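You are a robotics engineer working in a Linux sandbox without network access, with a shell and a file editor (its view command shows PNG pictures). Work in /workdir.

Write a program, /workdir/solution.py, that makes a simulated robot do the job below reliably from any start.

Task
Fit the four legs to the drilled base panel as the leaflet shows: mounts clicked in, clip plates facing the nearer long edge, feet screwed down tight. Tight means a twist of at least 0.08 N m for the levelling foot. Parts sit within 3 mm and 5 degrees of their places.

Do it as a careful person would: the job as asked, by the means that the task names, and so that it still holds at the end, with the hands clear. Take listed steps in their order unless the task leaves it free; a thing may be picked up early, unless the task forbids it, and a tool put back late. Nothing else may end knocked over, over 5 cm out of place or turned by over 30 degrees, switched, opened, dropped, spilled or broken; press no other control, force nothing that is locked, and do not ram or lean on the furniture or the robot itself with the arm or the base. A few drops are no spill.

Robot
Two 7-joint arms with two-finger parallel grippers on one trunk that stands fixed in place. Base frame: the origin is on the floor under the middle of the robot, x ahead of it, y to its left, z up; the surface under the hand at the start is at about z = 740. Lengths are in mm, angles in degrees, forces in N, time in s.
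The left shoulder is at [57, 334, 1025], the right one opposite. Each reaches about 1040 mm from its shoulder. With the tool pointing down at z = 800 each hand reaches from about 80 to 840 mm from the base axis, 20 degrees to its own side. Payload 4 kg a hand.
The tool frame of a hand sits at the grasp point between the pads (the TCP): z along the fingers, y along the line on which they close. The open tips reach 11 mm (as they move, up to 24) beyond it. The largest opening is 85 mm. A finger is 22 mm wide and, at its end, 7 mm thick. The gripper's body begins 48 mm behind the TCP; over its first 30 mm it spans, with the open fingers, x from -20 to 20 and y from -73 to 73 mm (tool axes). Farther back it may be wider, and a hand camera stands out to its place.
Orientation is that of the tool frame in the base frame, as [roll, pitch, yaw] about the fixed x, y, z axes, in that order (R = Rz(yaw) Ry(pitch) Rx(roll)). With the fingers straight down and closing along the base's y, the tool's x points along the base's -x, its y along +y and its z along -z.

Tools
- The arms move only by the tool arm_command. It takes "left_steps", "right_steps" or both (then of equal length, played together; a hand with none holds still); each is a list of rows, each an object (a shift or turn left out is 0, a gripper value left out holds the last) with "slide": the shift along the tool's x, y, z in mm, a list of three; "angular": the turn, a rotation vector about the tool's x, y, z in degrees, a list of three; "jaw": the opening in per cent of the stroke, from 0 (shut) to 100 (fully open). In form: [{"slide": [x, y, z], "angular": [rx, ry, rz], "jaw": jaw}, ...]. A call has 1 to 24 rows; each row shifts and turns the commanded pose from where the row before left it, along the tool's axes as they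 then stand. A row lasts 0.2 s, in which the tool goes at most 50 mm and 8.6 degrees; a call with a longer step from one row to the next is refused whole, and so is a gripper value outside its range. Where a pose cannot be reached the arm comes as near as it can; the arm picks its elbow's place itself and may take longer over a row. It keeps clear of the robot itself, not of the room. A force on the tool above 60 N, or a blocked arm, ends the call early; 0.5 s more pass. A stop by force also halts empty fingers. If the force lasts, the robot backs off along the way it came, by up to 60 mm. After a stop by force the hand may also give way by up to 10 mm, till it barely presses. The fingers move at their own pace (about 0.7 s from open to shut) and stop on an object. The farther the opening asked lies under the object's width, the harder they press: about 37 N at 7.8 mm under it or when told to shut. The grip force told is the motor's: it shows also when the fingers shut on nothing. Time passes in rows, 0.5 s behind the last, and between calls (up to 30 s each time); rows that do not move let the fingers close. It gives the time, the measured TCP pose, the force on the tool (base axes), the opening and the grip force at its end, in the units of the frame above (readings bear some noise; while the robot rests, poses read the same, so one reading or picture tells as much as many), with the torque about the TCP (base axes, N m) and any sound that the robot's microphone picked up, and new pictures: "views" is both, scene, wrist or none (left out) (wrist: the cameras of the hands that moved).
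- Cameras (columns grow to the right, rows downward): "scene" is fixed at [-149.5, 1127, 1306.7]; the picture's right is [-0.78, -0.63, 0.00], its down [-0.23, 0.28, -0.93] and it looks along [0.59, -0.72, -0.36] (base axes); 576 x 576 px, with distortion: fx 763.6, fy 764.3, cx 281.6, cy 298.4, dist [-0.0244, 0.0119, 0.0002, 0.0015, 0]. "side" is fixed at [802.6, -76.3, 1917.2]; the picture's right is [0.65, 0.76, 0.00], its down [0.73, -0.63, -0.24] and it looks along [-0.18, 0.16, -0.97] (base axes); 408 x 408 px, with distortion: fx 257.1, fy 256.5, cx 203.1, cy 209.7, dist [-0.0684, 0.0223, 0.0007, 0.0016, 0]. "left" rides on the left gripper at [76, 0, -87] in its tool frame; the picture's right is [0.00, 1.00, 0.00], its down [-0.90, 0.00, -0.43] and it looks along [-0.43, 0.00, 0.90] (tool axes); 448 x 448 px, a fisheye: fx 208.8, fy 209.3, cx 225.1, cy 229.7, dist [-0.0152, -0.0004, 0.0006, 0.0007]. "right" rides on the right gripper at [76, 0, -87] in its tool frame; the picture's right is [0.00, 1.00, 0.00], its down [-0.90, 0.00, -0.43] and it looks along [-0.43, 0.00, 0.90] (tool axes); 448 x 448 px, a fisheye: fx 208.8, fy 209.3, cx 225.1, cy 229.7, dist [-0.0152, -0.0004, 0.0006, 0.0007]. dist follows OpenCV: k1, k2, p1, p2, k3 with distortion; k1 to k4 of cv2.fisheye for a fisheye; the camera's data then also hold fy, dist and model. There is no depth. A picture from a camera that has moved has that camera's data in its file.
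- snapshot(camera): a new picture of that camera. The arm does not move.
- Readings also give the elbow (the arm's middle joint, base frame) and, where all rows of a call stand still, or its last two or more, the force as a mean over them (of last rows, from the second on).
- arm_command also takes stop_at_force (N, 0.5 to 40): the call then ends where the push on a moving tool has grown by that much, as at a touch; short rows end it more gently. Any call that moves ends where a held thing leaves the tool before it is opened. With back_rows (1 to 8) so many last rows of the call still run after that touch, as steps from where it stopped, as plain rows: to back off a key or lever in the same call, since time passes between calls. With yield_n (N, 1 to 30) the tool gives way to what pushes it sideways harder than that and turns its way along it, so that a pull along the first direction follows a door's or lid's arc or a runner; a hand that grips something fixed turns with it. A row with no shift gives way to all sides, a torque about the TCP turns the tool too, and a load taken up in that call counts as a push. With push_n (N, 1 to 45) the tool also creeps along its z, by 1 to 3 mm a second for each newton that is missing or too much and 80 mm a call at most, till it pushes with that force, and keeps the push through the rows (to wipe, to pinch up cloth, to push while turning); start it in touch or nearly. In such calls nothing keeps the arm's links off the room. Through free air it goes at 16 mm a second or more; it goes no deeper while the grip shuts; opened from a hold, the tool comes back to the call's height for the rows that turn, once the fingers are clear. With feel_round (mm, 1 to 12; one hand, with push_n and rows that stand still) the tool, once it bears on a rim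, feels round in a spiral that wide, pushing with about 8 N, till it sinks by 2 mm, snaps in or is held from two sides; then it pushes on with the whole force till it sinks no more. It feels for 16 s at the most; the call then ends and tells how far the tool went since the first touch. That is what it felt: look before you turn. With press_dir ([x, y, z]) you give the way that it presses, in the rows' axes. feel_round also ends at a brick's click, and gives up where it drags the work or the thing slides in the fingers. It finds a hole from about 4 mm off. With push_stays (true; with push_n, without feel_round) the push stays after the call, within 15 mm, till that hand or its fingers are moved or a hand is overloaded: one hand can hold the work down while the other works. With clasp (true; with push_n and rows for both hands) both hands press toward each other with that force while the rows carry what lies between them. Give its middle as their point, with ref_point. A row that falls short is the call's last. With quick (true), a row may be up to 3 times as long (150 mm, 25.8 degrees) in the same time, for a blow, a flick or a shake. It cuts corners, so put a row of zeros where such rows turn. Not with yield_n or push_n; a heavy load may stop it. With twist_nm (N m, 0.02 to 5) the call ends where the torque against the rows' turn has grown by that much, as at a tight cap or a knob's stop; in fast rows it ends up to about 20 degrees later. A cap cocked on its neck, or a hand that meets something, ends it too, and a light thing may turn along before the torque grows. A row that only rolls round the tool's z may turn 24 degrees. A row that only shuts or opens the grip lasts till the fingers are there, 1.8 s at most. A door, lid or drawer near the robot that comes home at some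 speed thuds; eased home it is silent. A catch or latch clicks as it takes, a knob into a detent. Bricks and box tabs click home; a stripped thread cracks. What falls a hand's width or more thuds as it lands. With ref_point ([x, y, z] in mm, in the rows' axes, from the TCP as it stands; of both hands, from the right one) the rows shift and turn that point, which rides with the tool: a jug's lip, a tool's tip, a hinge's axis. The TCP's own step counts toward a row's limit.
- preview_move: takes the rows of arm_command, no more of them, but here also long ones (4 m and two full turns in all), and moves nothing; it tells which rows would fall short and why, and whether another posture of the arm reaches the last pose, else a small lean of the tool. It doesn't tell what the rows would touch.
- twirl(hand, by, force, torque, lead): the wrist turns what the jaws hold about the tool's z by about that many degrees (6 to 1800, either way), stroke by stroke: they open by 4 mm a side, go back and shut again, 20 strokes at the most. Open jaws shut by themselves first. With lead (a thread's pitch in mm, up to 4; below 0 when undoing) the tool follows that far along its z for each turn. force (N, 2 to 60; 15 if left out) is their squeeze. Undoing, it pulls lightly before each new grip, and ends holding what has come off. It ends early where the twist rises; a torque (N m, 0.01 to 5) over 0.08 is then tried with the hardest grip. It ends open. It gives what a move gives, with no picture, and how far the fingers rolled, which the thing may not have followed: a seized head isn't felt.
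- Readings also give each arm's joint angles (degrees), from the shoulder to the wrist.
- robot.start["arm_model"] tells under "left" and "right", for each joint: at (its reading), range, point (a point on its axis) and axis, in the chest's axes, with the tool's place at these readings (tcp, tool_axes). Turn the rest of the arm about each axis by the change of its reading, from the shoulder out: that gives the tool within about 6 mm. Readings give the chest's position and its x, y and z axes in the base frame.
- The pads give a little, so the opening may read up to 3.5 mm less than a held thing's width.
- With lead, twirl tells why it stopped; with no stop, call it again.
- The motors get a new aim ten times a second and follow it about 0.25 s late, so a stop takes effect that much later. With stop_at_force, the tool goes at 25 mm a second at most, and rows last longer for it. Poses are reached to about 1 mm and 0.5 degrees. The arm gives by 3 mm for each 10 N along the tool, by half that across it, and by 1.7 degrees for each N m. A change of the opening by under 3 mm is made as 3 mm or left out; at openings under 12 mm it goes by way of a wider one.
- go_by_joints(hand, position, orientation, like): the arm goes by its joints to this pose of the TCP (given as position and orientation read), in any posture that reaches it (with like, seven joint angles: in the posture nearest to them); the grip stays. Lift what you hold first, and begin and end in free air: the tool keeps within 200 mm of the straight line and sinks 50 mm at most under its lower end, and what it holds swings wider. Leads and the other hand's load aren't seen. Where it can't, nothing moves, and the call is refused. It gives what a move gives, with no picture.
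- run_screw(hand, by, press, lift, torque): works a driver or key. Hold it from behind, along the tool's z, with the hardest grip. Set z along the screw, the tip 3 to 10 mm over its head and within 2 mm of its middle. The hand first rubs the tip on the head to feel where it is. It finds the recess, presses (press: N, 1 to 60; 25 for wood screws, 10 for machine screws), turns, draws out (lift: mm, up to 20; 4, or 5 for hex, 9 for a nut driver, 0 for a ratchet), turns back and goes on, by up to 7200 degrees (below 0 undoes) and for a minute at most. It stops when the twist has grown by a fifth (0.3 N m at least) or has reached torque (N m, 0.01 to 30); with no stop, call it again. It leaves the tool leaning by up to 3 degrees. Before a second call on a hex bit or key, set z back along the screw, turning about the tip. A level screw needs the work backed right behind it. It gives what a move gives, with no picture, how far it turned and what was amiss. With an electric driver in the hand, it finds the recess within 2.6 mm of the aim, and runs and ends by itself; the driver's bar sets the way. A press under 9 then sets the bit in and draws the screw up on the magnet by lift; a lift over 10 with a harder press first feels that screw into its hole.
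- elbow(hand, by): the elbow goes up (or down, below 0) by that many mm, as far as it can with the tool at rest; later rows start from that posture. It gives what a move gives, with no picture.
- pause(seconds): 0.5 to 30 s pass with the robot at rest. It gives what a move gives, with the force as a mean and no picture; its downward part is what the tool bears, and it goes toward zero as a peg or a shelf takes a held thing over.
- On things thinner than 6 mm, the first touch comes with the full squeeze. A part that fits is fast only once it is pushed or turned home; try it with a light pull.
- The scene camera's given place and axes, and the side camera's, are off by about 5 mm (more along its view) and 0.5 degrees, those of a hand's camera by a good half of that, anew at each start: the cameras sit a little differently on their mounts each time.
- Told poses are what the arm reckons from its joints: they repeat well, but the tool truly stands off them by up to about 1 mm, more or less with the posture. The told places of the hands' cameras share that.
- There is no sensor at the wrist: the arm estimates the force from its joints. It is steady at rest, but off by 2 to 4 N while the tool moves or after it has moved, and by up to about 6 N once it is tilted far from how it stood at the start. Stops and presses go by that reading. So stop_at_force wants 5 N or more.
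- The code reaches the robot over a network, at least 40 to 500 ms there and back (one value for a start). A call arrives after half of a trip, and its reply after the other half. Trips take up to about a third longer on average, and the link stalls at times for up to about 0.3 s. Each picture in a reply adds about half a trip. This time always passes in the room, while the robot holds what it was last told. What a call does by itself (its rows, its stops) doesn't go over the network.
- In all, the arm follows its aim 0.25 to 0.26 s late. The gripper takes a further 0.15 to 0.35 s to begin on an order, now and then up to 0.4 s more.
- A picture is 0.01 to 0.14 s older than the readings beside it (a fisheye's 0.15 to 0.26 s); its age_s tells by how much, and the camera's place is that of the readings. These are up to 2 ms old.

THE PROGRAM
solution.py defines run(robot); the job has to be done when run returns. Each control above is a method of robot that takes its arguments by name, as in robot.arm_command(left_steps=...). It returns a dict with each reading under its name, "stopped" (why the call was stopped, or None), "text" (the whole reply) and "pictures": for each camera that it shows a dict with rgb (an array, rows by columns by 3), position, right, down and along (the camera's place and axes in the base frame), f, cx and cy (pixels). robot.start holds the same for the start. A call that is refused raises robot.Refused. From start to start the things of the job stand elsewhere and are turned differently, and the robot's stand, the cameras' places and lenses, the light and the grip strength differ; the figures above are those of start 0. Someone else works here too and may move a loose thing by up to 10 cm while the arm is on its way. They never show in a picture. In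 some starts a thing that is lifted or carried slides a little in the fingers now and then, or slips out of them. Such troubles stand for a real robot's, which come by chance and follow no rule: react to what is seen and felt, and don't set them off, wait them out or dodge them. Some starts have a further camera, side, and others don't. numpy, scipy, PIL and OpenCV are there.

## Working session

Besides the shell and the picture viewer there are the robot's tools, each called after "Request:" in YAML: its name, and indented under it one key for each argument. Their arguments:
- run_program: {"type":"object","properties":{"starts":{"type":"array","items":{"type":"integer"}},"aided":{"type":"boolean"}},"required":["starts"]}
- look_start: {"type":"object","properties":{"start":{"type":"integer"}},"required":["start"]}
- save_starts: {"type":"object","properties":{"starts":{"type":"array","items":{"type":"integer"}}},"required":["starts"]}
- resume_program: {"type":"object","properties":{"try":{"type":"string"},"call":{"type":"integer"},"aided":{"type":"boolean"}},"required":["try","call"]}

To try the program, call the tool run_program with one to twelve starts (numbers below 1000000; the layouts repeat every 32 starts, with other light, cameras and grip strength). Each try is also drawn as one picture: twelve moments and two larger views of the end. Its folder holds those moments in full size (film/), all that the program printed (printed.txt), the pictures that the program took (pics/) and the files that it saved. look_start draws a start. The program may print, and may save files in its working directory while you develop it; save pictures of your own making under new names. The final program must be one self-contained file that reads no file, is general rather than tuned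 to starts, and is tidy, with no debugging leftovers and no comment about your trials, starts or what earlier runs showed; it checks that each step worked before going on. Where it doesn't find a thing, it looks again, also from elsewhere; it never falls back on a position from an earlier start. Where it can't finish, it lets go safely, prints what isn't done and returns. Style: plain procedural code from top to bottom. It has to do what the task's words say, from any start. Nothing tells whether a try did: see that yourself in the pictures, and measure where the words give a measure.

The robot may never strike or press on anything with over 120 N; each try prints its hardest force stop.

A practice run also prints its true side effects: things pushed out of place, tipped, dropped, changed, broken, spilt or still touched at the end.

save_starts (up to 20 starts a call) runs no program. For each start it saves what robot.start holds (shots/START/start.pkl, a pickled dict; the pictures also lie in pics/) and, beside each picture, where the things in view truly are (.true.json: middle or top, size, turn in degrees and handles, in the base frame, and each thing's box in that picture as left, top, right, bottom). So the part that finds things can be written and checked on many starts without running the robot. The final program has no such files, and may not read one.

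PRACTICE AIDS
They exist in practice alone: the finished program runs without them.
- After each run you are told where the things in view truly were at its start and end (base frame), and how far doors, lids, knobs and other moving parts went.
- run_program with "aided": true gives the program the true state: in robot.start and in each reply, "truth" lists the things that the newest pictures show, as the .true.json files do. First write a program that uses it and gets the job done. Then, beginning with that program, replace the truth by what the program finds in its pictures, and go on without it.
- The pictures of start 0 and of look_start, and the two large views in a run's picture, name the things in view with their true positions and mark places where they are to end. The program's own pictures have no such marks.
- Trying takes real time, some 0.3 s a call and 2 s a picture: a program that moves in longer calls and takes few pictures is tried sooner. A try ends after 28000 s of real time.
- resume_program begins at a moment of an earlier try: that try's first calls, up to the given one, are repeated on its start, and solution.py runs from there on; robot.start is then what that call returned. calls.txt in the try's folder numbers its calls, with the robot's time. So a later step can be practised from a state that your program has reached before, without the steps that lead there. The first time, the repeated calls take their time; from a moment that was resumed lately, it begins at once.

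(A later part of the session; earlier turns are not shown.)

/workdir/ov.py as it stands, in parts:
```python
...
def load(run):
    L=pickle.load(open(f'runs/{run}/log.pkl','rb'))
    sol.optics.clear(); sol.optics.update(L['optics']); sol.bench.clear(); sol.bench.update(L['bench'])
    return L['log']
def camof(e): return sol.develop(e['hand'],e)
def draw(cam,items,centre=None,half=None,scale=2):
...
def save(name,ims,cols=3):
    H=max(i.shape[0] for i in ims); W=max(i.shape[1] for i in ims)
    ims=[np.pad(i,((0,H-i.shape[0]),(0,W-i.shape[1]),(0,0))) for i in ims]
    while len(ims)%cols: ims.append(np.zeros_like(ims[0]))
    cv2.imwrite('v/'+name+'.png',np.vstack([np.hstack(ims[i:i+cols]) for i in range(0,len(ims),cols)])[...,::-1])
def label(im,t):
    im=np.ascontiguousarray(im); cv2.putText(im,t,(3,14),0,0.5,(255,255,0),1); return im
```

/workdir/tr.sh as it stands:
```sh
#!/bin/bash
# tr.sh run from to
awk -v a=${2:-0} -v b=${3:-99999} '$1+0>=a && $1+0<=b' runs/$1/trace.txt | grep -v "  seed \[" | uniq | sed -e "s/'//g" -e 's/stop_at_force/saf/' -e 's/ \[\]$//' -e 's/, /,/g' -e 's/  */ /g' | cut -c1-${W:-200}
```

Request:
run_program:
  starts: [49,46,47,48,50,52]
  aided: true

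```text
start 49: the program ran to its end; ended at 1859 s after 633 calls; force stops 0; side effects: none; picture: runs/022_start49/film.png
truly, at the start (base frame, mm): leg tube middle [686.0, 321.0, 782.0], turned -65.0 degrees; kickboard clip middle [475.0, 520.0, 748.0], turned -118.0 degrees; leg tube middle [557.0, -218.0, 782.0], turned -180.0 degrees; kickboard clip middle [497.0, -356.0, 748.0], turned -180.0 degrees; leg tube middle [747.0, 463.0, 782.0], turned 29.0 degrees; kickboard clip middle [649.0, 500.0, 748.0], turned -14.0 degrees; leg tube middle [847.0, -136.0, 782.0], turned 160.0 degrees; kickboard clip middle [578.0, -284.0, 748.0], turned 89.0 degrees; leg mount middle [460.0, 346.0, 757.0], turned -68.0 degrees; levelling foot middle [672.0, 420.0, 755.0], turned 96.0 degrees; leg mount middle [459.0, -224.0, 757.0], turned 109.0 degrees; levelling foot middle [765.0, -403.0, 755.0], turned -76.0 degrees; leg mount middle [578.0, 386.0, 757.0], turned -96.0 degrees; levelling foot middle [821.0, 548.0, 755.0], turned -46.0 degrees; leg mount middle [575.0, -379.0, 757.0], turned -175.0 degrees; levelling foot middle [786.0, -237.0, 755.0], turned -161.0 degrees
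truly, at the end (base frame, mm): leg tube middle [517.0, 230.0, 804.0], turned 178.0 degrees; kickboard clip middle [511.0, 230.0, 789.0], turned -90.0 degrees; leg tube middle [693.0, -80.0, 804.0], turned 178.0 degrees; kickboard clip middle [510.0, -80.0, 789.0], turned -90.0 degrees; leg tube middle [693.0, 230.0, 804.0], turned -92.0 degrees; kickboard clip middle [700.0, 230.0, 789.0], turned 89.0 degrees; leg tube middle [517.0, -80.0, 804.0], turned -91.0 degrees; kickboard clip middle [699.0, -80.0, 789.0], turned 91.0 degrees; leg mount middle [693.0, 230.0, 764.0], turned 90.0 degrees; levelling foot middle [517.0, 230.0, 845.0], turned 155.0 degrees; leg mount middle [693.0, -80.0, 764.0], turned 90.0 degrees; levelling foot middle [693.0, -80.0, 845.0], turned 88.0 degrees; leg mount middle [517.0, 230.0, 764.0], turned -90.0 degrees; levelling foot middle [693.0, 230.0, 845.0], turned -167.0 degrees; leg mount middle [517.0, -80.0, 764.0], turned -90.0 degrees; levelling foot middle [517.0, -80.0, 845.0], turned 154.0 degrees
far right leg, mount: the part slipped out of the fingers
far left leg, mount: the part slipped out of the fingers
near right leg, tube: the part slipped out of the fingers
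near left leg, clip: the left arm did not get to its place
far left leg, foot: the part slipped out of the fingers
near right leg, foot: the part slipped out of the fingers
All four legs are fitted.

start 46: the program ran to its end; ended at 1930 s after 692 calls; force stops 0; side effects: none; picture: runs/022_start46/film.png
truly, at the start (base frame, mm): leg tube middle [426.0, 205.0, 782.0], turned -156.0 degrees; kickboard clip middle [517.0, 610.0, 748.0], turned -176.0 degrees; leg tube middle [800.0, -368.0, 782.0], turned 96.0 degrees; kickboard clip middle [461.0, -312.0, 748.0], turned -87.0 degrees; leg tube middle [855.0, 514.0, 782.0], turned -29.0 degrees; kickboard clip middle [559.0, 518.0, 748.0], turned -166.0 degrees; leg tube middle [569.0, -128.0, 782.0], turned 59.0 degrees; kickboard clip middle [617.0, -246.0, 748.0], turned 94.0 degrees; leg mount middle [475.0, 465.0, 757.0], turned -101.0 degrees; levelling foot middle [721.0, 430.0, 755.0], turned 1.0 degrees; leg mount middle [450.0, -171.0, 757.0], turned -88.0 degrees; levelling foot middle [648.0, -364.0, 755.0], turned -170.0 degrees; leg mount middle [558.0, 428.0, 757.0], turned -105.0 degrees; levelling foot middle [628.0, 613.0, 755.0], turned 87.0 degrees; leg mount middle [553.0, -361.0, 757.0], turned -175.0 degrees; levelling foot middle [822.0, -181.0, 755.0], turned -65.0 degrees
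truly, at the end (base frame, mm): leg tube middle [517.0, 280.0, 804.0], turned 88.0 degrees; kickboard clip middle [511.0, 280.0, 789.0], turned -89.0 degrees; leg tube middle [694.0, -30.0, 804.0], turned 88.0 degrees; kickboard clip middle [511.0, -30.0, 789.0], turned -89.0 degrees; leg tube middle [693.0, 280.0, 804.0], turned -2.0 degrees; kickboard clip middle [699.0, 280.0, 789.0], turned 89.0 degrees; leg tube middle [518.0, -30.0, 804.0], turned 178.0 degrees; kickboard clip middle [700.0, -30.0, 789.0], turned 91.0 degrees; leg mount middle [693.0, 280.0, 764.0], turned -90.0 degrees; levelling foot middle [693.0, 280.0, 845.0], turned 61.0 degrees; leg mount middle [518.0, -30.0, 764.0], turned 90.0 degrees; levelling foot middle [694.0, -30.0, 845.0], turned 72.0 degrees; leg mount middle [517.0, 280.0, 764.0], turned 90.0 degrees; levelling foot middle [517.0, 280.0, 845.0], turned 60.0 degrees; leg mount middle [694.0, -30.0, 764.0], turned -90.0 degrees; levelling foot middle [518.0, -30.0, 845.0], turned -12.0 degrees
far right leg, mount: the part slipped out of the fingers
far left leg, tube: the part slipped out of the fingers
far left leg, tube: the part slipped out of the fingers
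far left leg, tube: things are not where they were
far left leg, tube: things are not where they were
near left leg, foot: the part slipped out of the fingers
near right leg, foot: the part slipped out of the fingers
near right leg, foot: the part slipped out of the fingers
All four legs are fitted.

start 47: the program ran to its end; ended at 2040 s after 733 calls; force stops 0; side effects: none; picture: runs/022_start47/film.png
truly, at the start (base frame, mm): leg tube middle [426.0, 176.0, 782.0], turned -31.0 degrees; kickboard clip middle [477.0, 505.0, 748.0], turned -8.0 degrees; leg tube middle [533.0, -447.0, 782.0], turned 170.0 degrees; kickboard clip middle [471.0, -349.0, 748.0], turned -83.0 degrees; leg tube middle [758.0, 404.0, 782.0], turned 121.0 degrees; kickboard clip middle [526.0, 417.0, 748.0], turned 82.0 degrees; leg tube middle [734.0, -231.0, 782.0], turned 167.0 degrees; kickboard clip middle [607.0, -383.0, 748.0], turned 78.0 degrees; leg mount middle [474.0, 329.0, 757.0], turned -131.0 degrees; levelling foot middle [726.0, 325.0, 755.0], turned -37.0 degrees; leg mount middle [488.0, -256.0, 757.0], turned -91.0 degrees; levelling foot middle [713.0, -419.0, 755.0], turned 58.0 degrees; leg mount middle [609.0, 313.0, 757.0], turned -99.0 degrees; levelling foot middle [651.0, 555.0, 755.0], turned -157.0 degrees; leg mount middle [642.0, -275.0, 757.0], turned -16.0 degrees; levelling foot middle [840.0, -335.0, 755.0], turned 20.0 degrees
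truly, at the end (base frame, mm): leg tube middle [517.0, 180.0, 804.0], turned 178.0 degrees; kickboard clip middle [511.0, 180.0, 789.0], turned -91.0 degrees; leg tube middle [517.0, -130.0, 804.0], turned -92.0 degrees; kickboard clip middle [511.0, -130.0, 789.0], turned -90.0 degrees; leg tube middle [693.0, 180.0, 804.0], turned -2.0 degrees; kickboard clip middle [699.0, 180.0, 789.0], turned 89.0 degrees; leg tube middle [693.0, -130.0, 804.0], turned 178.0 degrees; kickboard clip middle [699.0, -130.0, 789.0], turned 91.0 degrees; leg mount middle [693.0, 180.0, 764.0], turned -90.0 degrees; levelling foot middle [693.0, 180.0, 845.0], turned -50.0 degrees; leg mount middle [517.0, -130.0, 764.0], turned 90.0 degrees; levelling foot middle [517.0, -130.0, 845.0], turned 14.0 degrees; leg mount middle [517.0, 180.0, 764.0], turned 90.0 degrees; levelling foot middle [517.0, 180.0, 845.0], turned 170.0 degrees; leg mount middle [693.0, -130.0, 764.0], turned -90.0 degrees; levelling foot middle [693.0, -130.0, 845.0], turned -91.0 degrees
near left leg, tube: the part slipped out of the fingers
near left leg, tube: the part slipped out of the fingers
far left leg, tube: the part slipped out of the fingers
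near right leg, clip: the part slipped out of the fingers
far left leg, clip: the part slipped out of the fingers
near left leg, foot: the part slipped out of the fingers
far left leg, foot: the foot slid in the fingers
far left leg, foot: the part slipped out of the fingers
All four legs are fitted.

start 48: the program ran to its end; ended at 958 s after 412 calls; force stops 0; side effects: none; picture: runs/022_start48/film.png
truly, at the start (base frame, mm): leg tube middle [635.0, 274.0, 782.0], turned 82.0 degrees; kickboard clip middle [491.0, 339.0, 748.0], turned -72.0 degrees; leg tube middle [739.0, -408.0, 782.0], turned -147.0 degrees; kickboard clip middle [449.0, -412.0, 748.0], turned -79.0 degrees; leg tube middle [640.0, 384.0, 782.0], turned 3.0 degrees; kickboard clip middle [575.0, 360.0, 748.0], turned 81.0 degrees; leg tube middle [605.0, -486.0, 782.0], turned 19.0 degrees; kickboard clip middle [654.0, -317.0, 748.0], turned 53.0 degrees; leg mount middle [489.0, 242.0, 757.0], turned 155.0 degrees; levelling foot middle [709.0, 271.0, 755.0], turned 48.0 degrees; leg mount middle [463.0, -311.0, 757.0], turned 46.0 degrees; levelling foot middle [775.0, -543.0, 755.0], turned 92.0 degrees; leg mount middle [730.0, 476.0, 757.0], turned 85.0 degrees; levelling foot middle [504.0, 466.0, 755.0], turned -121.0 degrees; leg mount middle [563.0, -302.0, 757.0], turned 162.0 degrees; levelling foot middle [879.0, -337.0, 755.0], turned 82.0 degrees
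truly, at the end (base frame, mm): leg tube middle [517.0, 130.0, 804.0], turned -91.0 degrees; kickboard clip middle [491.0, 339.0, 748.0], turned -72.0 degrees; leg tube middle [739.0, -408.0, 782.0], turned -147.0 degrees; kickboard clip middle [449.0, -412.0, 748.0], turned -79.0 degrees; leg tube middle [617.0, 246.0, 757.0], turned 73.0 degrees; kickboard clip middle [575.0, 360.0, 748.0], turned 81.0 degrees; leg tube middle [605.0, -486.0, 782.0], turned 19.0 degrees; kickboard clip middle [654.0, -317.0, 748.0], turned 53.0 degrees; leg mount middle [693.0, 129.0, 764.0], turned -90.0 degrees; levelling foot middle [709.0, 271.0, 755.0], turned 48.0 degrees; leg mount middle [692.0, -181.0, 764.0], turned -90.0 degrees; levelling foot middle [775.0, -543.0, 755.0], turned 92.0 degrees; leg mount middle [517.0, 130.0, 764.0], turned -90.0 degrees; levelling foot middle [504.0, 466.0, 755.0], turned -121.0 degrees; leg mount middle [516.0, -180.0, 764.0], turned 90.0 degrees; levelling foot middle [879.0, -337.0, 755.0], turned 82.0 degrees
far left leg, mount: the part slipped out of the fingers
near left leg, tube: the part slipped out of the fingers
far left leg, tube: the fingers met something on the way to the tube
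far left leg, tube: the left arm did not get to its place
far left leg, tube: the left arm did not get to its place
far left leg, tube: the left arm did not get to its place
far left leg, tube: the left arm did not get to its place
far left leg, tube: the left arm did not get to its place
far left leg, tube: the left arm did not get to its place
far left leg, tube: the left arm did not get to its place
far left leg, tube: the left arm did not get to its place
far left leg, tube: things are not where they were
far left leg, tube: things are not where they were
far left leg, tube: the fingers met something on the way to the tube
Not done: tube of the far left leg, tube of the near right leg, tube of the far right leg, clip of the far right leg, clip of the near right leg, clip of the far left leg, clip of the near left leg, foot of the near left leg, foot of the far left leg, foot of the near right leg, foot of the far right leg

start 50: the program ran to its end; ended at 1773 s after 885 calls; force stops 0; side effects: none; picture: runs/022_start50/film.png
truly, at the start (base frame, mm): leg tube middle [892.0, 363.0, 782.0], turned 95.0 degrees; kickboard clip middle [495.0, 601.0, 748.0], turned -56.0 degrees; leg tube middle [597.0, -150.0, 782.0], turned -4.0 degrees; kickboard clip middle [463.0, -308.0, 748.0], turned -118.0 degrees; leg tube middle [752.0, 438.0, 782.0], turned 110.0 degrees; kickboard clip middle [572.0, 514.0, 748.0], turned 85.0 degrees; leg tube middle [652.0, -176.0, 782.0], turned 105.0 degrees; kickboard clip middle [554.0, -272.0, 748.0], turned -107.0 degrees; leg mount middle [466.0, 458.0, 757.0], turned 121.0 degrees; levelling foot middle [866.0, 466.0, 755.0], turned 140.0 degrees; leg mount middle [480.0, -159.0, 757.0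], turned -87.0 degrees; levelling foot middle [747.0, -174.0, 755.0], turned -49.0 degrees; leg mount middle [589.0, 409.0, 757.0], turned -81.0 degrees; levelling foot middle [675.0, 490.0, 755.0], turned 51.0 degrees; leg mount middle [759.0, -325.0, 757.0], turned 56.0 degrees; levelling foot middle [607.0, -377.0, 755.0], turned 47.0 degrees
truly, at the end (base frame, mm): leg tube middle [518.0, 280.0, 804.0], turned -180.0 degrees; kickboard clip middle [511.0, 279.0, 789.0], turned -92.0 degrees; leg tube middle [693.0, -30.0, 804.0], turned 0.0 degrees; kickboard clip middle [510.0, -30.0, 789.0], turned -90.0 degrees; leg tube middle [694.0, 280.0, 804.0], turned 90.0 degrees; kickboard clip middle [700.0, 279.0, 789.0], turned 90.0 degrees; leg tube middle [517.0, -30.0, 804.0], turned -90.0 degrees; kickboard clip middle [700.0, -31.0, 789.0], turned 89.0 degrees; leg mount middle [693.0, 280.0, 764.0], turned 90.0 degrees; levelling foot middle [866.0, 466.0, 755.0], turned 140.0 degrees; leg mount middle [517.0, -30.0, 764.0], turned 90.0 degrees; levelling foot middle [752.0, -209.0, 757.0], turned -47.0 degrees; leg mount middle [517.0, 280.0, 764.0], turned 90.0 degrees; levelling foot middle [675.0, 490.0, 755.0], turned 51.0 degrees; leg mount middle [693.0, -30.0, 764.0], turned 90.0 degrees; levelling foot middle [607.0, -377.0, 755.0], turned 47.0 degrees
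far right leg, mount: the part slipped out of the fingers
far right leg, mount: the part slipped out of the fingers
near left leg, tube: the part slipped out of the fingers
near left leg, tube: the fingers met something on the way to the tube
far left leg, tube: the left arm did not get to its place
far left leg, tube: the fingers met something on the way to the tube
far left leg, tube: the left arm did not get to its place
far left leg, tube: the left arm did not get to its place
far left leg, tube: things are not where they were
far left leg, tube: the left arm did not get to its place
far right leg, tube: the part slipped out of the fingers
near left leg, clip: the left arm did not get to its place
near left leg, clip: no clip was found that can be gripped
near left leg, clip: no clip was found that can be gripped
near left leg, clip: no clip was found that can be gripped
near left leg, clip: the left arm did not get to its place
near left leg, clip: no clip was found that can be gripped
near left leg, clip: things are not where they were
near left leg, clip: things are not where they were
near left leg, clip: things are not where they were
Not done: clip of the near left leg, foot of the near left leg, foot of the far left leg, foot of the near right leg, foot of the far right leg

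start 52: the program ran to its end; ended at 2297 s after 762 calls; force stops 0; side effects: none; picture: runs/022_start52/film.png
truly, at the start (base frame, mm): leg tube middle [426.0, 79.0, 782.0], turned -175.0 degrees; kickboard clip middle [501.0, 467.0, 748.0], turned -90.0 degrees; leg tube middle [611.0, -297.0, 782.0], turned 170.0 degrees; kickboard clip middle [483.0, -382.0, 748.0], turned -71.0 degrees; leg tube middle [562.0, 291.0, 782.0], turned -87.0 degrees; kickboard clip middle [639.0, 304.0, 748.0], turned 89.0 degrees; leg tube middle [761.0, -330.0, 782.0], turned -94.0 degrees; kickboard clip middle [696.0, -365.0, 748.0], turned 91.0 degrees; leg mount middle [473.0, 330.0, 757.0], turned -21.0 degrees; levelling foot middle [592.0, 526.0, 755.0], turned -160.0 degrees; leg mount middle [490.0, -280.0, 757.0], turned -100.0 degrees; levelling foot middle [684.0, -252.0, 755.0], turned -58.0 degrees; leg mount middle [869.0, 356.0, 757.0], turned 164.0 degrees; levelling foot middle [685.0, 438.0, 755.0], turned 164.0 degrees; leg mount middle [470.0, -480.0, 757.0], turned -33.0 degrees; levelling foot middle [671.0, -480.0, 755.0], turned -180.0 degrees
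truly, at the end (base frame, mm): leg tube middle [692.0, 179.0, 804.0], turned 178.0 degrees; kickboard clip middle [509.0, 179.0, 789.0], turned -90.0 degrees; leg tube middle [692.0, -131.0, 804.0], turned -91.0 degrees; kickboard clip middle [509.0, -131.0, 789.0], turned -91.0 degrees; leg tube middle [516.0, 179.0, 804.0], turned 178.0 degrees; kickboard clip middle [698.0, 179.0, 789.0], turned 89.0 degrees; leg tube middle [516.0, -131.0, 804.0], turned -92.0 degrees; kickboard clip middle [698.0, -131.0, 789.0], turned 89.0 degrees; leg mount middle [692.0, 179.0, 764.0], turned 90.0 degrees; levelling foot middle [692.0, 179.0, 845.0], turned -57.0 degrees; leg mount middle [516.0, -131.0, 764.0], turned 90.0 degrees; levelling foot middle [692.0, -131.0, 845.0], turned -159.0 degrees; leg mount middle [516.0, 179.0, 764.0], turned 90.0 degrees; levelling foot middle [516.0, 179.0, 845.0], turned -137.0 degrees; leg mount middle [692.0, -131.0, 764.0], turned -90.0 degrees; levelling foot middle [516.0, -131.0, 845.0], turned 133.0 degrees
near left leg, mount: the part slipped out of the fingers
near left leg, mount: things are not where they were
far left leg, tube: the part slipped out of the fingers
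far left leg, tube: no tube was found that can be gripped
near right leg, tube: the part slipped out of the fingers
near right leg, tube: the part slipped out of the fingers
far right leg, tube: things are not where they were
near right leg, clip: the part slipped out of the fingers
near right leg, clip: the part slipped out of the fingers
near left leg, clip: the part slipped out of the fingers
far left leg, foot: no foot was found that can be gripped
far right leg, foot: the part slipped out of the fingers
far right leg, foot: the part slipped out of the fingers
All four legs are fitted.
```

```bash
cd /workdir; ./tr.sh 022_start48 | grep -nE "DROP|PRINT|SHORT|plan staging|pick tube|things|saf: 12|unwound" | sed -n '8,200p' | sed -e 's/\[(f.*(t,/ (t,/' | cut -c1-220
```

```text
57: 249.6 l {saf: 12} [489.3,242.1,778.1] [-179.9,-0.3,-85.1] F [-1.1,-1.0,-0.2] gap 63.3 q4 107.4 q7 56.2
77: 289.6 l {saf: 12} [712.6,359.6,777.1] [-179.9,0.0,15.0] F [-3.0,-1.1,0.5] gap 62.7 q4 54.3 q7 -8.1
92: 327.1 #38 pick tube [640.2,384.2,740.1] y94.3 t[-0.1,-0.0] -> [640.4,384.5,740.1] y93.5 t[-0.0,-0.0] 0.95
93: 332.8 l {saf: 12} [640.0,385.1,815.2] [-179.7,-0.3,63.5] F [-1.6,-0.1,0.6] gap 54.0 q4 74.4 q7 -44.3
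95: 342.1 DROP tube 25 [554.1,190.3,773.1] y-90.1 t[-0.3,-0.0]
96: 342.1 PRINT near left leg,tube: the part slipped out of the fingers
100: 378.1 things 16  (t,584,267,93)]
102: 395.1 #46 pick tube [634.8,274.7,739.9] y83.3 t[-0.0,0.0] -> [634.9,275.1,739.9] y83.3 t[-0.0,0.0] 0.82
103: 400.8 l {saf: 12} [634.7,275.6,815.3] [-179.7,0.1,23.6] F [-1.6,0.0,-0.2] gap 54.3 q4 75.1 q7 -25.4
118: 425.6 plan staging 49.9 left tube [584.4,267.2,758.4] y100.6 t[48.3,-30.7] w 34 pitch 60 open 54 pick [622. 239. 774. 151. 28. 21. 0.] goal [557. -8. 802. 191. 11. -59. 0.] lean 0
119: 436.8 #49 pick tube [584.4,267.2,758.4] y100.6 t[48.3,-30.7] -> [583.8,267.4,758.5] y122.9 t[48.5,-30.5] 0.68
120: 444.7 l {saf: 12} [616.2,233.7,775.2] [-140.6,26.7,-13.3] F [-6.3,-1.2,10.6] gap 54.3 q4 40.4 q7 -6.4
121: 444.7 PRINT far left leg,tube: the fingers met something on the way to the tube
125: 477.9 things 17  (t,584,267,91)]
127: 477.9 plan staging 33.8 left tube [584.7,267.6,757.4] y91.8 t[48.3,-30.8] w 34 pitch 60 open 54 pick [625. 241. 770. 149. 20. 24. 0.] goal [582. 7. 804. 62. -53. 28. 0.] lean 0
129: 494.7 SHORT left [625. 241. 885. 149. 20. 24. 0.] [616. 272. 952. 128. 17. 21. 0.] [16.6,60.5,17.3,31.0,0.1,112.4,47.6]
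130: 494.7 PRINT far left leg,tube: the left arm did not get to its place
134: 523.5 things 17  (t,584,267,91)]
136: 523.5 plan staging 40.5 left tube [585.0,267.7,757.8] y94.6 t[48.2,-31.0] w 34 pitch 60 open 54 pick [623. 241. 771. 149. 23. 23. 0.] goal [562. 1. 802. 155. -26. -54. -0.] lean 0
138: 537.9 SHORT left [623. 241. 885. 149. 23. 23. 0.] [616. 253. 954. 138. 20. 19. 0.] [19.2,60.0,15.0,31.7,4.1,111.4,34.0]
139: 537.9 PRINT far left leg,tube: the left arm did not get to its place
143: 567.3 things 16  (t,584,267,92)]
145: 567.3 plan staging 45.3 left tube [584.6,267.7,757.3] y94.2 t[48.5,-30.5] w 34 pitch 60 open 54 pick [623. 241. 771. 149. 22. 24. 0.] goal [568. -19. 802. 244. 54. -26. 0.] lean 0
147: 581.5 SHORT left [623. 241. 885. 149. 22. 24. 0.] [615. 255. 920. 132. 20. 21. 0.] [18.3,62.3,14.0,33.4,3.4,109.2,39.0]
148: 581.5 PRINT far left leg,tube: the left arm did not get to its place
152: 610.6 things 17  (t,584,267,90)]
154: 610.6 plan staging 53.1 left tube [585.0,267.8,756.8] y96.3 t[48.2,-31.0] w 34 pitch 60 open 54 pick [623. 240. 772. 150. 23. 21. 0.] goal [559. -7. 803. 186. 7. -60. 0.] lean 0
156: 626.5 SHORT left [623. 240. 885. 150. 23. 21. 0.] [616. 257. 951. 139. 22. 19. 0.] [20.5,60.5,19.9,32.0,1.5,111.2,34.4]
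157: 626.5 PRINT far left leg,tube: the left arm did not get to its place
161: 655.5 things 17  (t,584,267,92)]
163: 655.5 plan staging 54.2 left tube [584.7,267.7,758.2] y96.7 t[48.2,-30.9] w 34 pitch 60 open 54 pick [623. 240. 772. 150. 24. 22. 0.] goal [562. -14. 803. 217. 36. -48. 0.] lean 0
165: 671.0 SHORT left [623. 240. 885. 150. 24. 22. 0.] [609. 251. 917. 135. 22. 20. 0.] [22.1,61.8,21.0,36.4,0.2,107.4,37.2]
166: 671.0 PRINT far left leg,tube: the left arm did not get to its place
170: 700.8 things 17  (t,584,267,91)]
172: 700.8 plan staging 58.3 left tube [584.6,267.6,757.1] y93.5 t[48.4,-30.7] w 34 pitch 60 open 54 pick [623. 241. 771. 149. 21. 24. 0.] goal [582. 8. 802. 63. -54. 27. 0.] lean 0
174: 715.6 SHORT left [623. 241. 885. 149. 21. 24. 0.] [617. 265. 952. 131. 18. 20. 0.] [17.1,59.9,14.1,31.7,3.4,111.2,42.0]
175: 715.6 PRINT far left leg,tube: the left arm did not get to its place
179: 744.6 things 17  (t,584,267,91)]
181: 744.6 plan staging 63.5 left tube [584.9,267.6,757.3] y95.0 t[48.3,-30.8] w 34 pitch 60 open 54 pick [623. 241. 772. 149. 22. 22. 0.] goal [562. 1. 802. 155. -25. -54. -0.] lean 0
183: 761.1 SHORT left [623. 241. 885. 149. 22. 22. 0.] [614. 259. 952. 137. 20. 20. 0.] [19.7,60.1,20.1,32.5,-0.1,111.3,37.1]
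184: 761.1 PRINT far left leg,tube: the left arm did not get to its place
188: 790.5 things 17  (t,584,267,90),(f,503,465),(c,568,360),(c,496,340),(c,511,138)]
190: 790.5 plan staging 68.1 left tube [584.1,267.6,756.5] y57.7 t[48.4,-30.6] w 34 pitch 60 open 54 pick [625. 242. 770. 148. 16. 25. 0.] goal [576. 9. 804. 88. -60. 2. 0.] lean 0
192: 804.2 SHORT left [625. 242. 885. 148. 16. 25. 0.] [616. 264. 954. 125. 14. 21. 0.] [13.5,60.0,8.5,30.2,3.4,112.7,47.9]
193: 804.2 PRINT far left leg,tube: the left arm did not get to its place
197: 833.5 things 17  (t,584,267,91)]
199: 833.5 plan staging 70.5 left tube [584.7,267.6,757.4] y97.7 t[48.4,-30.7] w 34 pitch 92 open 44 pick [646. 231. 774. 148. -5. 2. 0.] goal [550. -20. 790. 28. 4. 3. 0.] lean 91
200: 848.8 #113 pick tube [584.7,267.6,757.4] y97.7 t[48.4,-30.7] -> [584.6,268.2,757.3] y97.3 t[48.2,-31.0] 0.65
202: 848.8 PRINT far left leg,tube: things are not where they were
206: 877.0 things 16  (t,584,267,92)]
208: 877.0 plan staging 72.2 left tube [584.8,267.6,757.9] y96.2 t[48.3,-30.8] w 34 pitch 96 open 44 pick [645. 231. 773. 328. -8. -0. -0.] goal [547. -6. 790. 178. 6. 4. 0.] lean 92
209: 896.0 #121 pick tube [584.8,267.6,757.9] y96.2 t[48.3,-30.8] -> [656.8,222.0,755.4] y18.9 t[-48.4,30.6] 0.76
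210: 896.0 PRINT far left leg,tube: things are not where they were
214: 927.9 things 17  (t,584,268,90),(f,503,466),(c,496,341),(c,568,360),(c,511,138)]
216: 927.9 plan staging 72.3 left tube [584.5,268.1,756.4] y57.1 t[48.1,-31.1] w 34 pitch 88 open 44 pick [645. 229. 774. 147. 1. 2. 0.] goal [545. -4. 790. -3. -0. -2. -0.] lean 90
217: 941.0 #129 pick tube [584.5,268.1,756.4] y57.1 t[48.1,-31.1] -> [584.4,267.6,756.4] y102.4 t[48.3,-30.9] 0.67
219: 949.8 l {saf: 12} [638.5,219.2,775.0] [-135.5,1.0,-31.4] F [-2.8,-2.5,1.1] gap 44.5 q4 83.3 q7 -26.5 [stopped in row 12 (left hand): the force on the tool changed by as much as was asked; the command
220: 949.8 PRINT far left leg,tube: the fingers met something on the way to the tube
221: 957.7 PRINT Not done: tube of the far left leg,tube of the near right leg,tube of the far right leg,clip of the far right leg,clip of the near right leg,clip of the far left leg,clip of the near left
```

```bash
cd /workdir; cat > t64.py <<'E'
# view logged shots with the things known then: t64.py RUN k k k
from ov import *
L=load(sys.argv[1]); ims=[]
for k in map(int,sys.argv[2:]):
    e=L[k]; cam=camof(e)
    items=[(t['kind'],t['T'],(0,255,0) if t['leg'] else (255,0,0)) for t in e['things']]
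    if e['tag'] in('stage','aim'): items.append((e['info'][0],cam['tool']@e['info'][1],(0,255,255)))
    ims.append(label(draw(cam,items,scale=2),f"{k} {e['tag']}"))
save('a',ims,2)
E
OMP_NUM_THREADS=1 python t64.py 022_start48 49 113 121 129; grep -n "seed" runs/022_start48/trace.txt | sed -n '28,60p' | cut -c1-170
```

```text
161: 523.5   seed [708.67 271.09 739.98] 0.9 ('foot', '[709.4, 270.9, 740.0] y-1.3 t[-0.0, -0.0]', 0.98, np.float64(0.85))
162: 523.5   seed [628.7  239.03 739.98] 0.86 ('tube', '[584.5, 267.6, 756.6] y57.7 t[48.4, -30.7]', 0.69, np.float64(0.85))
163: 523.5   seed [504.52 466.93 739.98] 0.83 ('foot', '[503.2, 465.1, 740.1] y2.0 t[0.0, -0.0]', 0.95, np.float64(0.85))
164: 523.5   seed [588.6  359.   739.98] 0.67 ('clip', '[568.7, 360.2, 740.3] y-8.8 t[-0.0, -0.0]', 0.84, np.float64(0.78))
165: 523.5   seed [480.62 334.92 739.98] 0.63 ('clip', '[497.0, 340.4, 740.3] y-162.3 t[-0.0, -0.0]', 0.83, np.float64(0.77))
166: 523.5   seed [548.77 142.97 755.98] 0.31 ('clip', '[521.3, 127.0, 755.9] y95.2 t[-0.0, 0.0]', 0.69, np.float64(0.63))
167: 523.5   seed [628.7  239.03 739.98] 0.86 ('tube', '[585.0, 267.7, 757.8] y94.6 t[48.2, -31.0]', 0.72, np.float64(0.86))
168: 523.5   seed [548.78 138.97 755.98] 0.28 None
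178: 567.3   seed [708.67 271.09 739.98] 0.89 ('foot', '[709.5, 270.8, 739.9] y0.2 t[0.0, -0.0]', 0.99, np.float64(0.86))
179: 567.3   seed [624.69 243.03 739.98] 0.86 ('tube', '[584.3, 267.7, 756.4] y57.9 t[48.5, -30.5]', 0.74, np.float64(0.87))
180: 567.3   seed [500.53 458.93 739.98] 0.75 ('foot', '[503.3, 465.5, 739.9] y-3.5 t[0.0, -0.0]', 0.96, np.float64(0.79))
181: 567.3   seed [480.62 334.92 739.98] 0.66 ('clip', '[496.8, 340.8, 739.9] y-162.1 t[0.0, -0.0]', 0.86, np.float64(0.79))
182: 567.3   seed [588.6  359.   739.98] 0.65 ('clip', '[568.9, 360.4, 739.9] y-8.2 t[0.0, -0.0]', 0.83, np.float64(0.8))
183: 567.3   seed [624.69 243.03 739.98] 0.86 ('tube', '[584.6, 267.7, 757.3] y94.2 t[48.5, -30.5]', 0.77, np.float64(0.86))
193: 610.6   seed [708.67 271.09 739.98] 0.9 ('foot', '[709.6, 271.0, 739.9] y-2.6 t[0.0, -0.0]', 0.99, np.float64(0.86))
194: 610.6   seed [636.7  235.04 739.98] 0.86 ('tube', '[584.8, 268.1, 756.6] y57.1 t[48.1, -31.1]', 0.71, np.float64(0.87))
195: 610.6   seed [504.52 466.93 739.98] 0.84 ('foot', '[503.3, 465.3, 739.7] y-0.4 t[0.0, -0.0]', 0.94, np.float64(0.85))
196: 610.6   seed [588.6  359.   739.98] 0.67 ('clip', '[568.9, 360.3, 739.9] y-8.4 t[0.0, -0.0]', 0.82, np.float64(0.8))
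197: 610.6   seed [480.62 334.92 739.98] 0.63 ('clip', '[497.0, 340.8, 739.7] y-162.1 t[-0.0, -0.0]', 0.85, np.float64(0.79))
198: 610.6   seed [548.77 142.97 755.98] 0.34 ('clip', '[521.5, 126.9, 755.9] y104.1 t[-0.0, 0.0]', 0.83, np.float64(0.66))
199: 610.6   seed [636.7  235.04 739.98] 0.86 ('tube', '[585.0, 267.8, 756.8] y96.3 t[48.2, -31.0]', 0.72, np.float64(0.86))
200: 610.6   seed [548.77 142.97 755.98] 0.3 None
210: 655.5   seed [708.67 271.09 739.98] 0.89 ('foot', '[709.5, 270.9, 739.9] y1.7 t[0.0, -0.0]', 0.99, np.float64(0.86))
211: 655.5   seed [504.52 466.93 739.98] 0.85 ('foot', '[503.1, 465.1, 739.9] y3.2 t[0.0, -0.0]', 0.94, np.float64(0.89))
212: 655.5   seed [636.7  235.04 739.98] 0.85 ('tube', '[584.4, 267.9, 756.7] y57.4 t[48.3, -30.9]', 0.74, np.float64(0.88))
213: 655.5   seed [588.6  359.   739.98] 0.66 ('clip', '[568.5, 360.1, 740.3] y-8.3 t[-0.0, -0.0]', 0.82, np.float64(0.8))
214: 655.5   seed [480.62 334.92 739.98] 0.65 ('clip', '[496.8, 340.4, 740.0] y-162.7 t[-0.0, -0.0]', 0.86, np.float64(0.8))
215: 655.5   seed [548.77 142.97 755.98] 0.27 ('clip', '[520.8, 143.7, 755.9] y-92.9 t[-0.0, -0.0]', 0.78, np.float64(0.61))
216: 655.5   seed [636.7  235.04 739.98] 0.85 ('tube', '[584.7, 267.7, 758.2] y96.7 t[48.2, -30.9]', 0.77, np.float64(0.87))
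226: 700.8   seed [708.67 271.09 739.98] 0.9 ('foot', '[709.7, 270.9, 739.5] y1.3 t[-0.0, -0.0]', 0.97, np.float64(0.84))
227: 700.8   seed [620.69 247.02 739.98] 0.86 ('tube', '[584.2, 267.8, 756.5] y57.6 t[48.4, -30.7]', 0.72, np.float64(0.83))
228: 700.8   seed [500.52 462.93 739.98] 0.79 ('foot', '[503.1, 465.4, 739.7] y-2.0 t[0.0, -0.0]', 0.95, np.float64(0.85))
229: 700.8   seed [480.62 334.92 739.98] 0.67 ('clip', '[496.7, 340.8, 739.9] y-161.9 t[-0.0, -0.0]', 0.84, np.float64(0.77))
```

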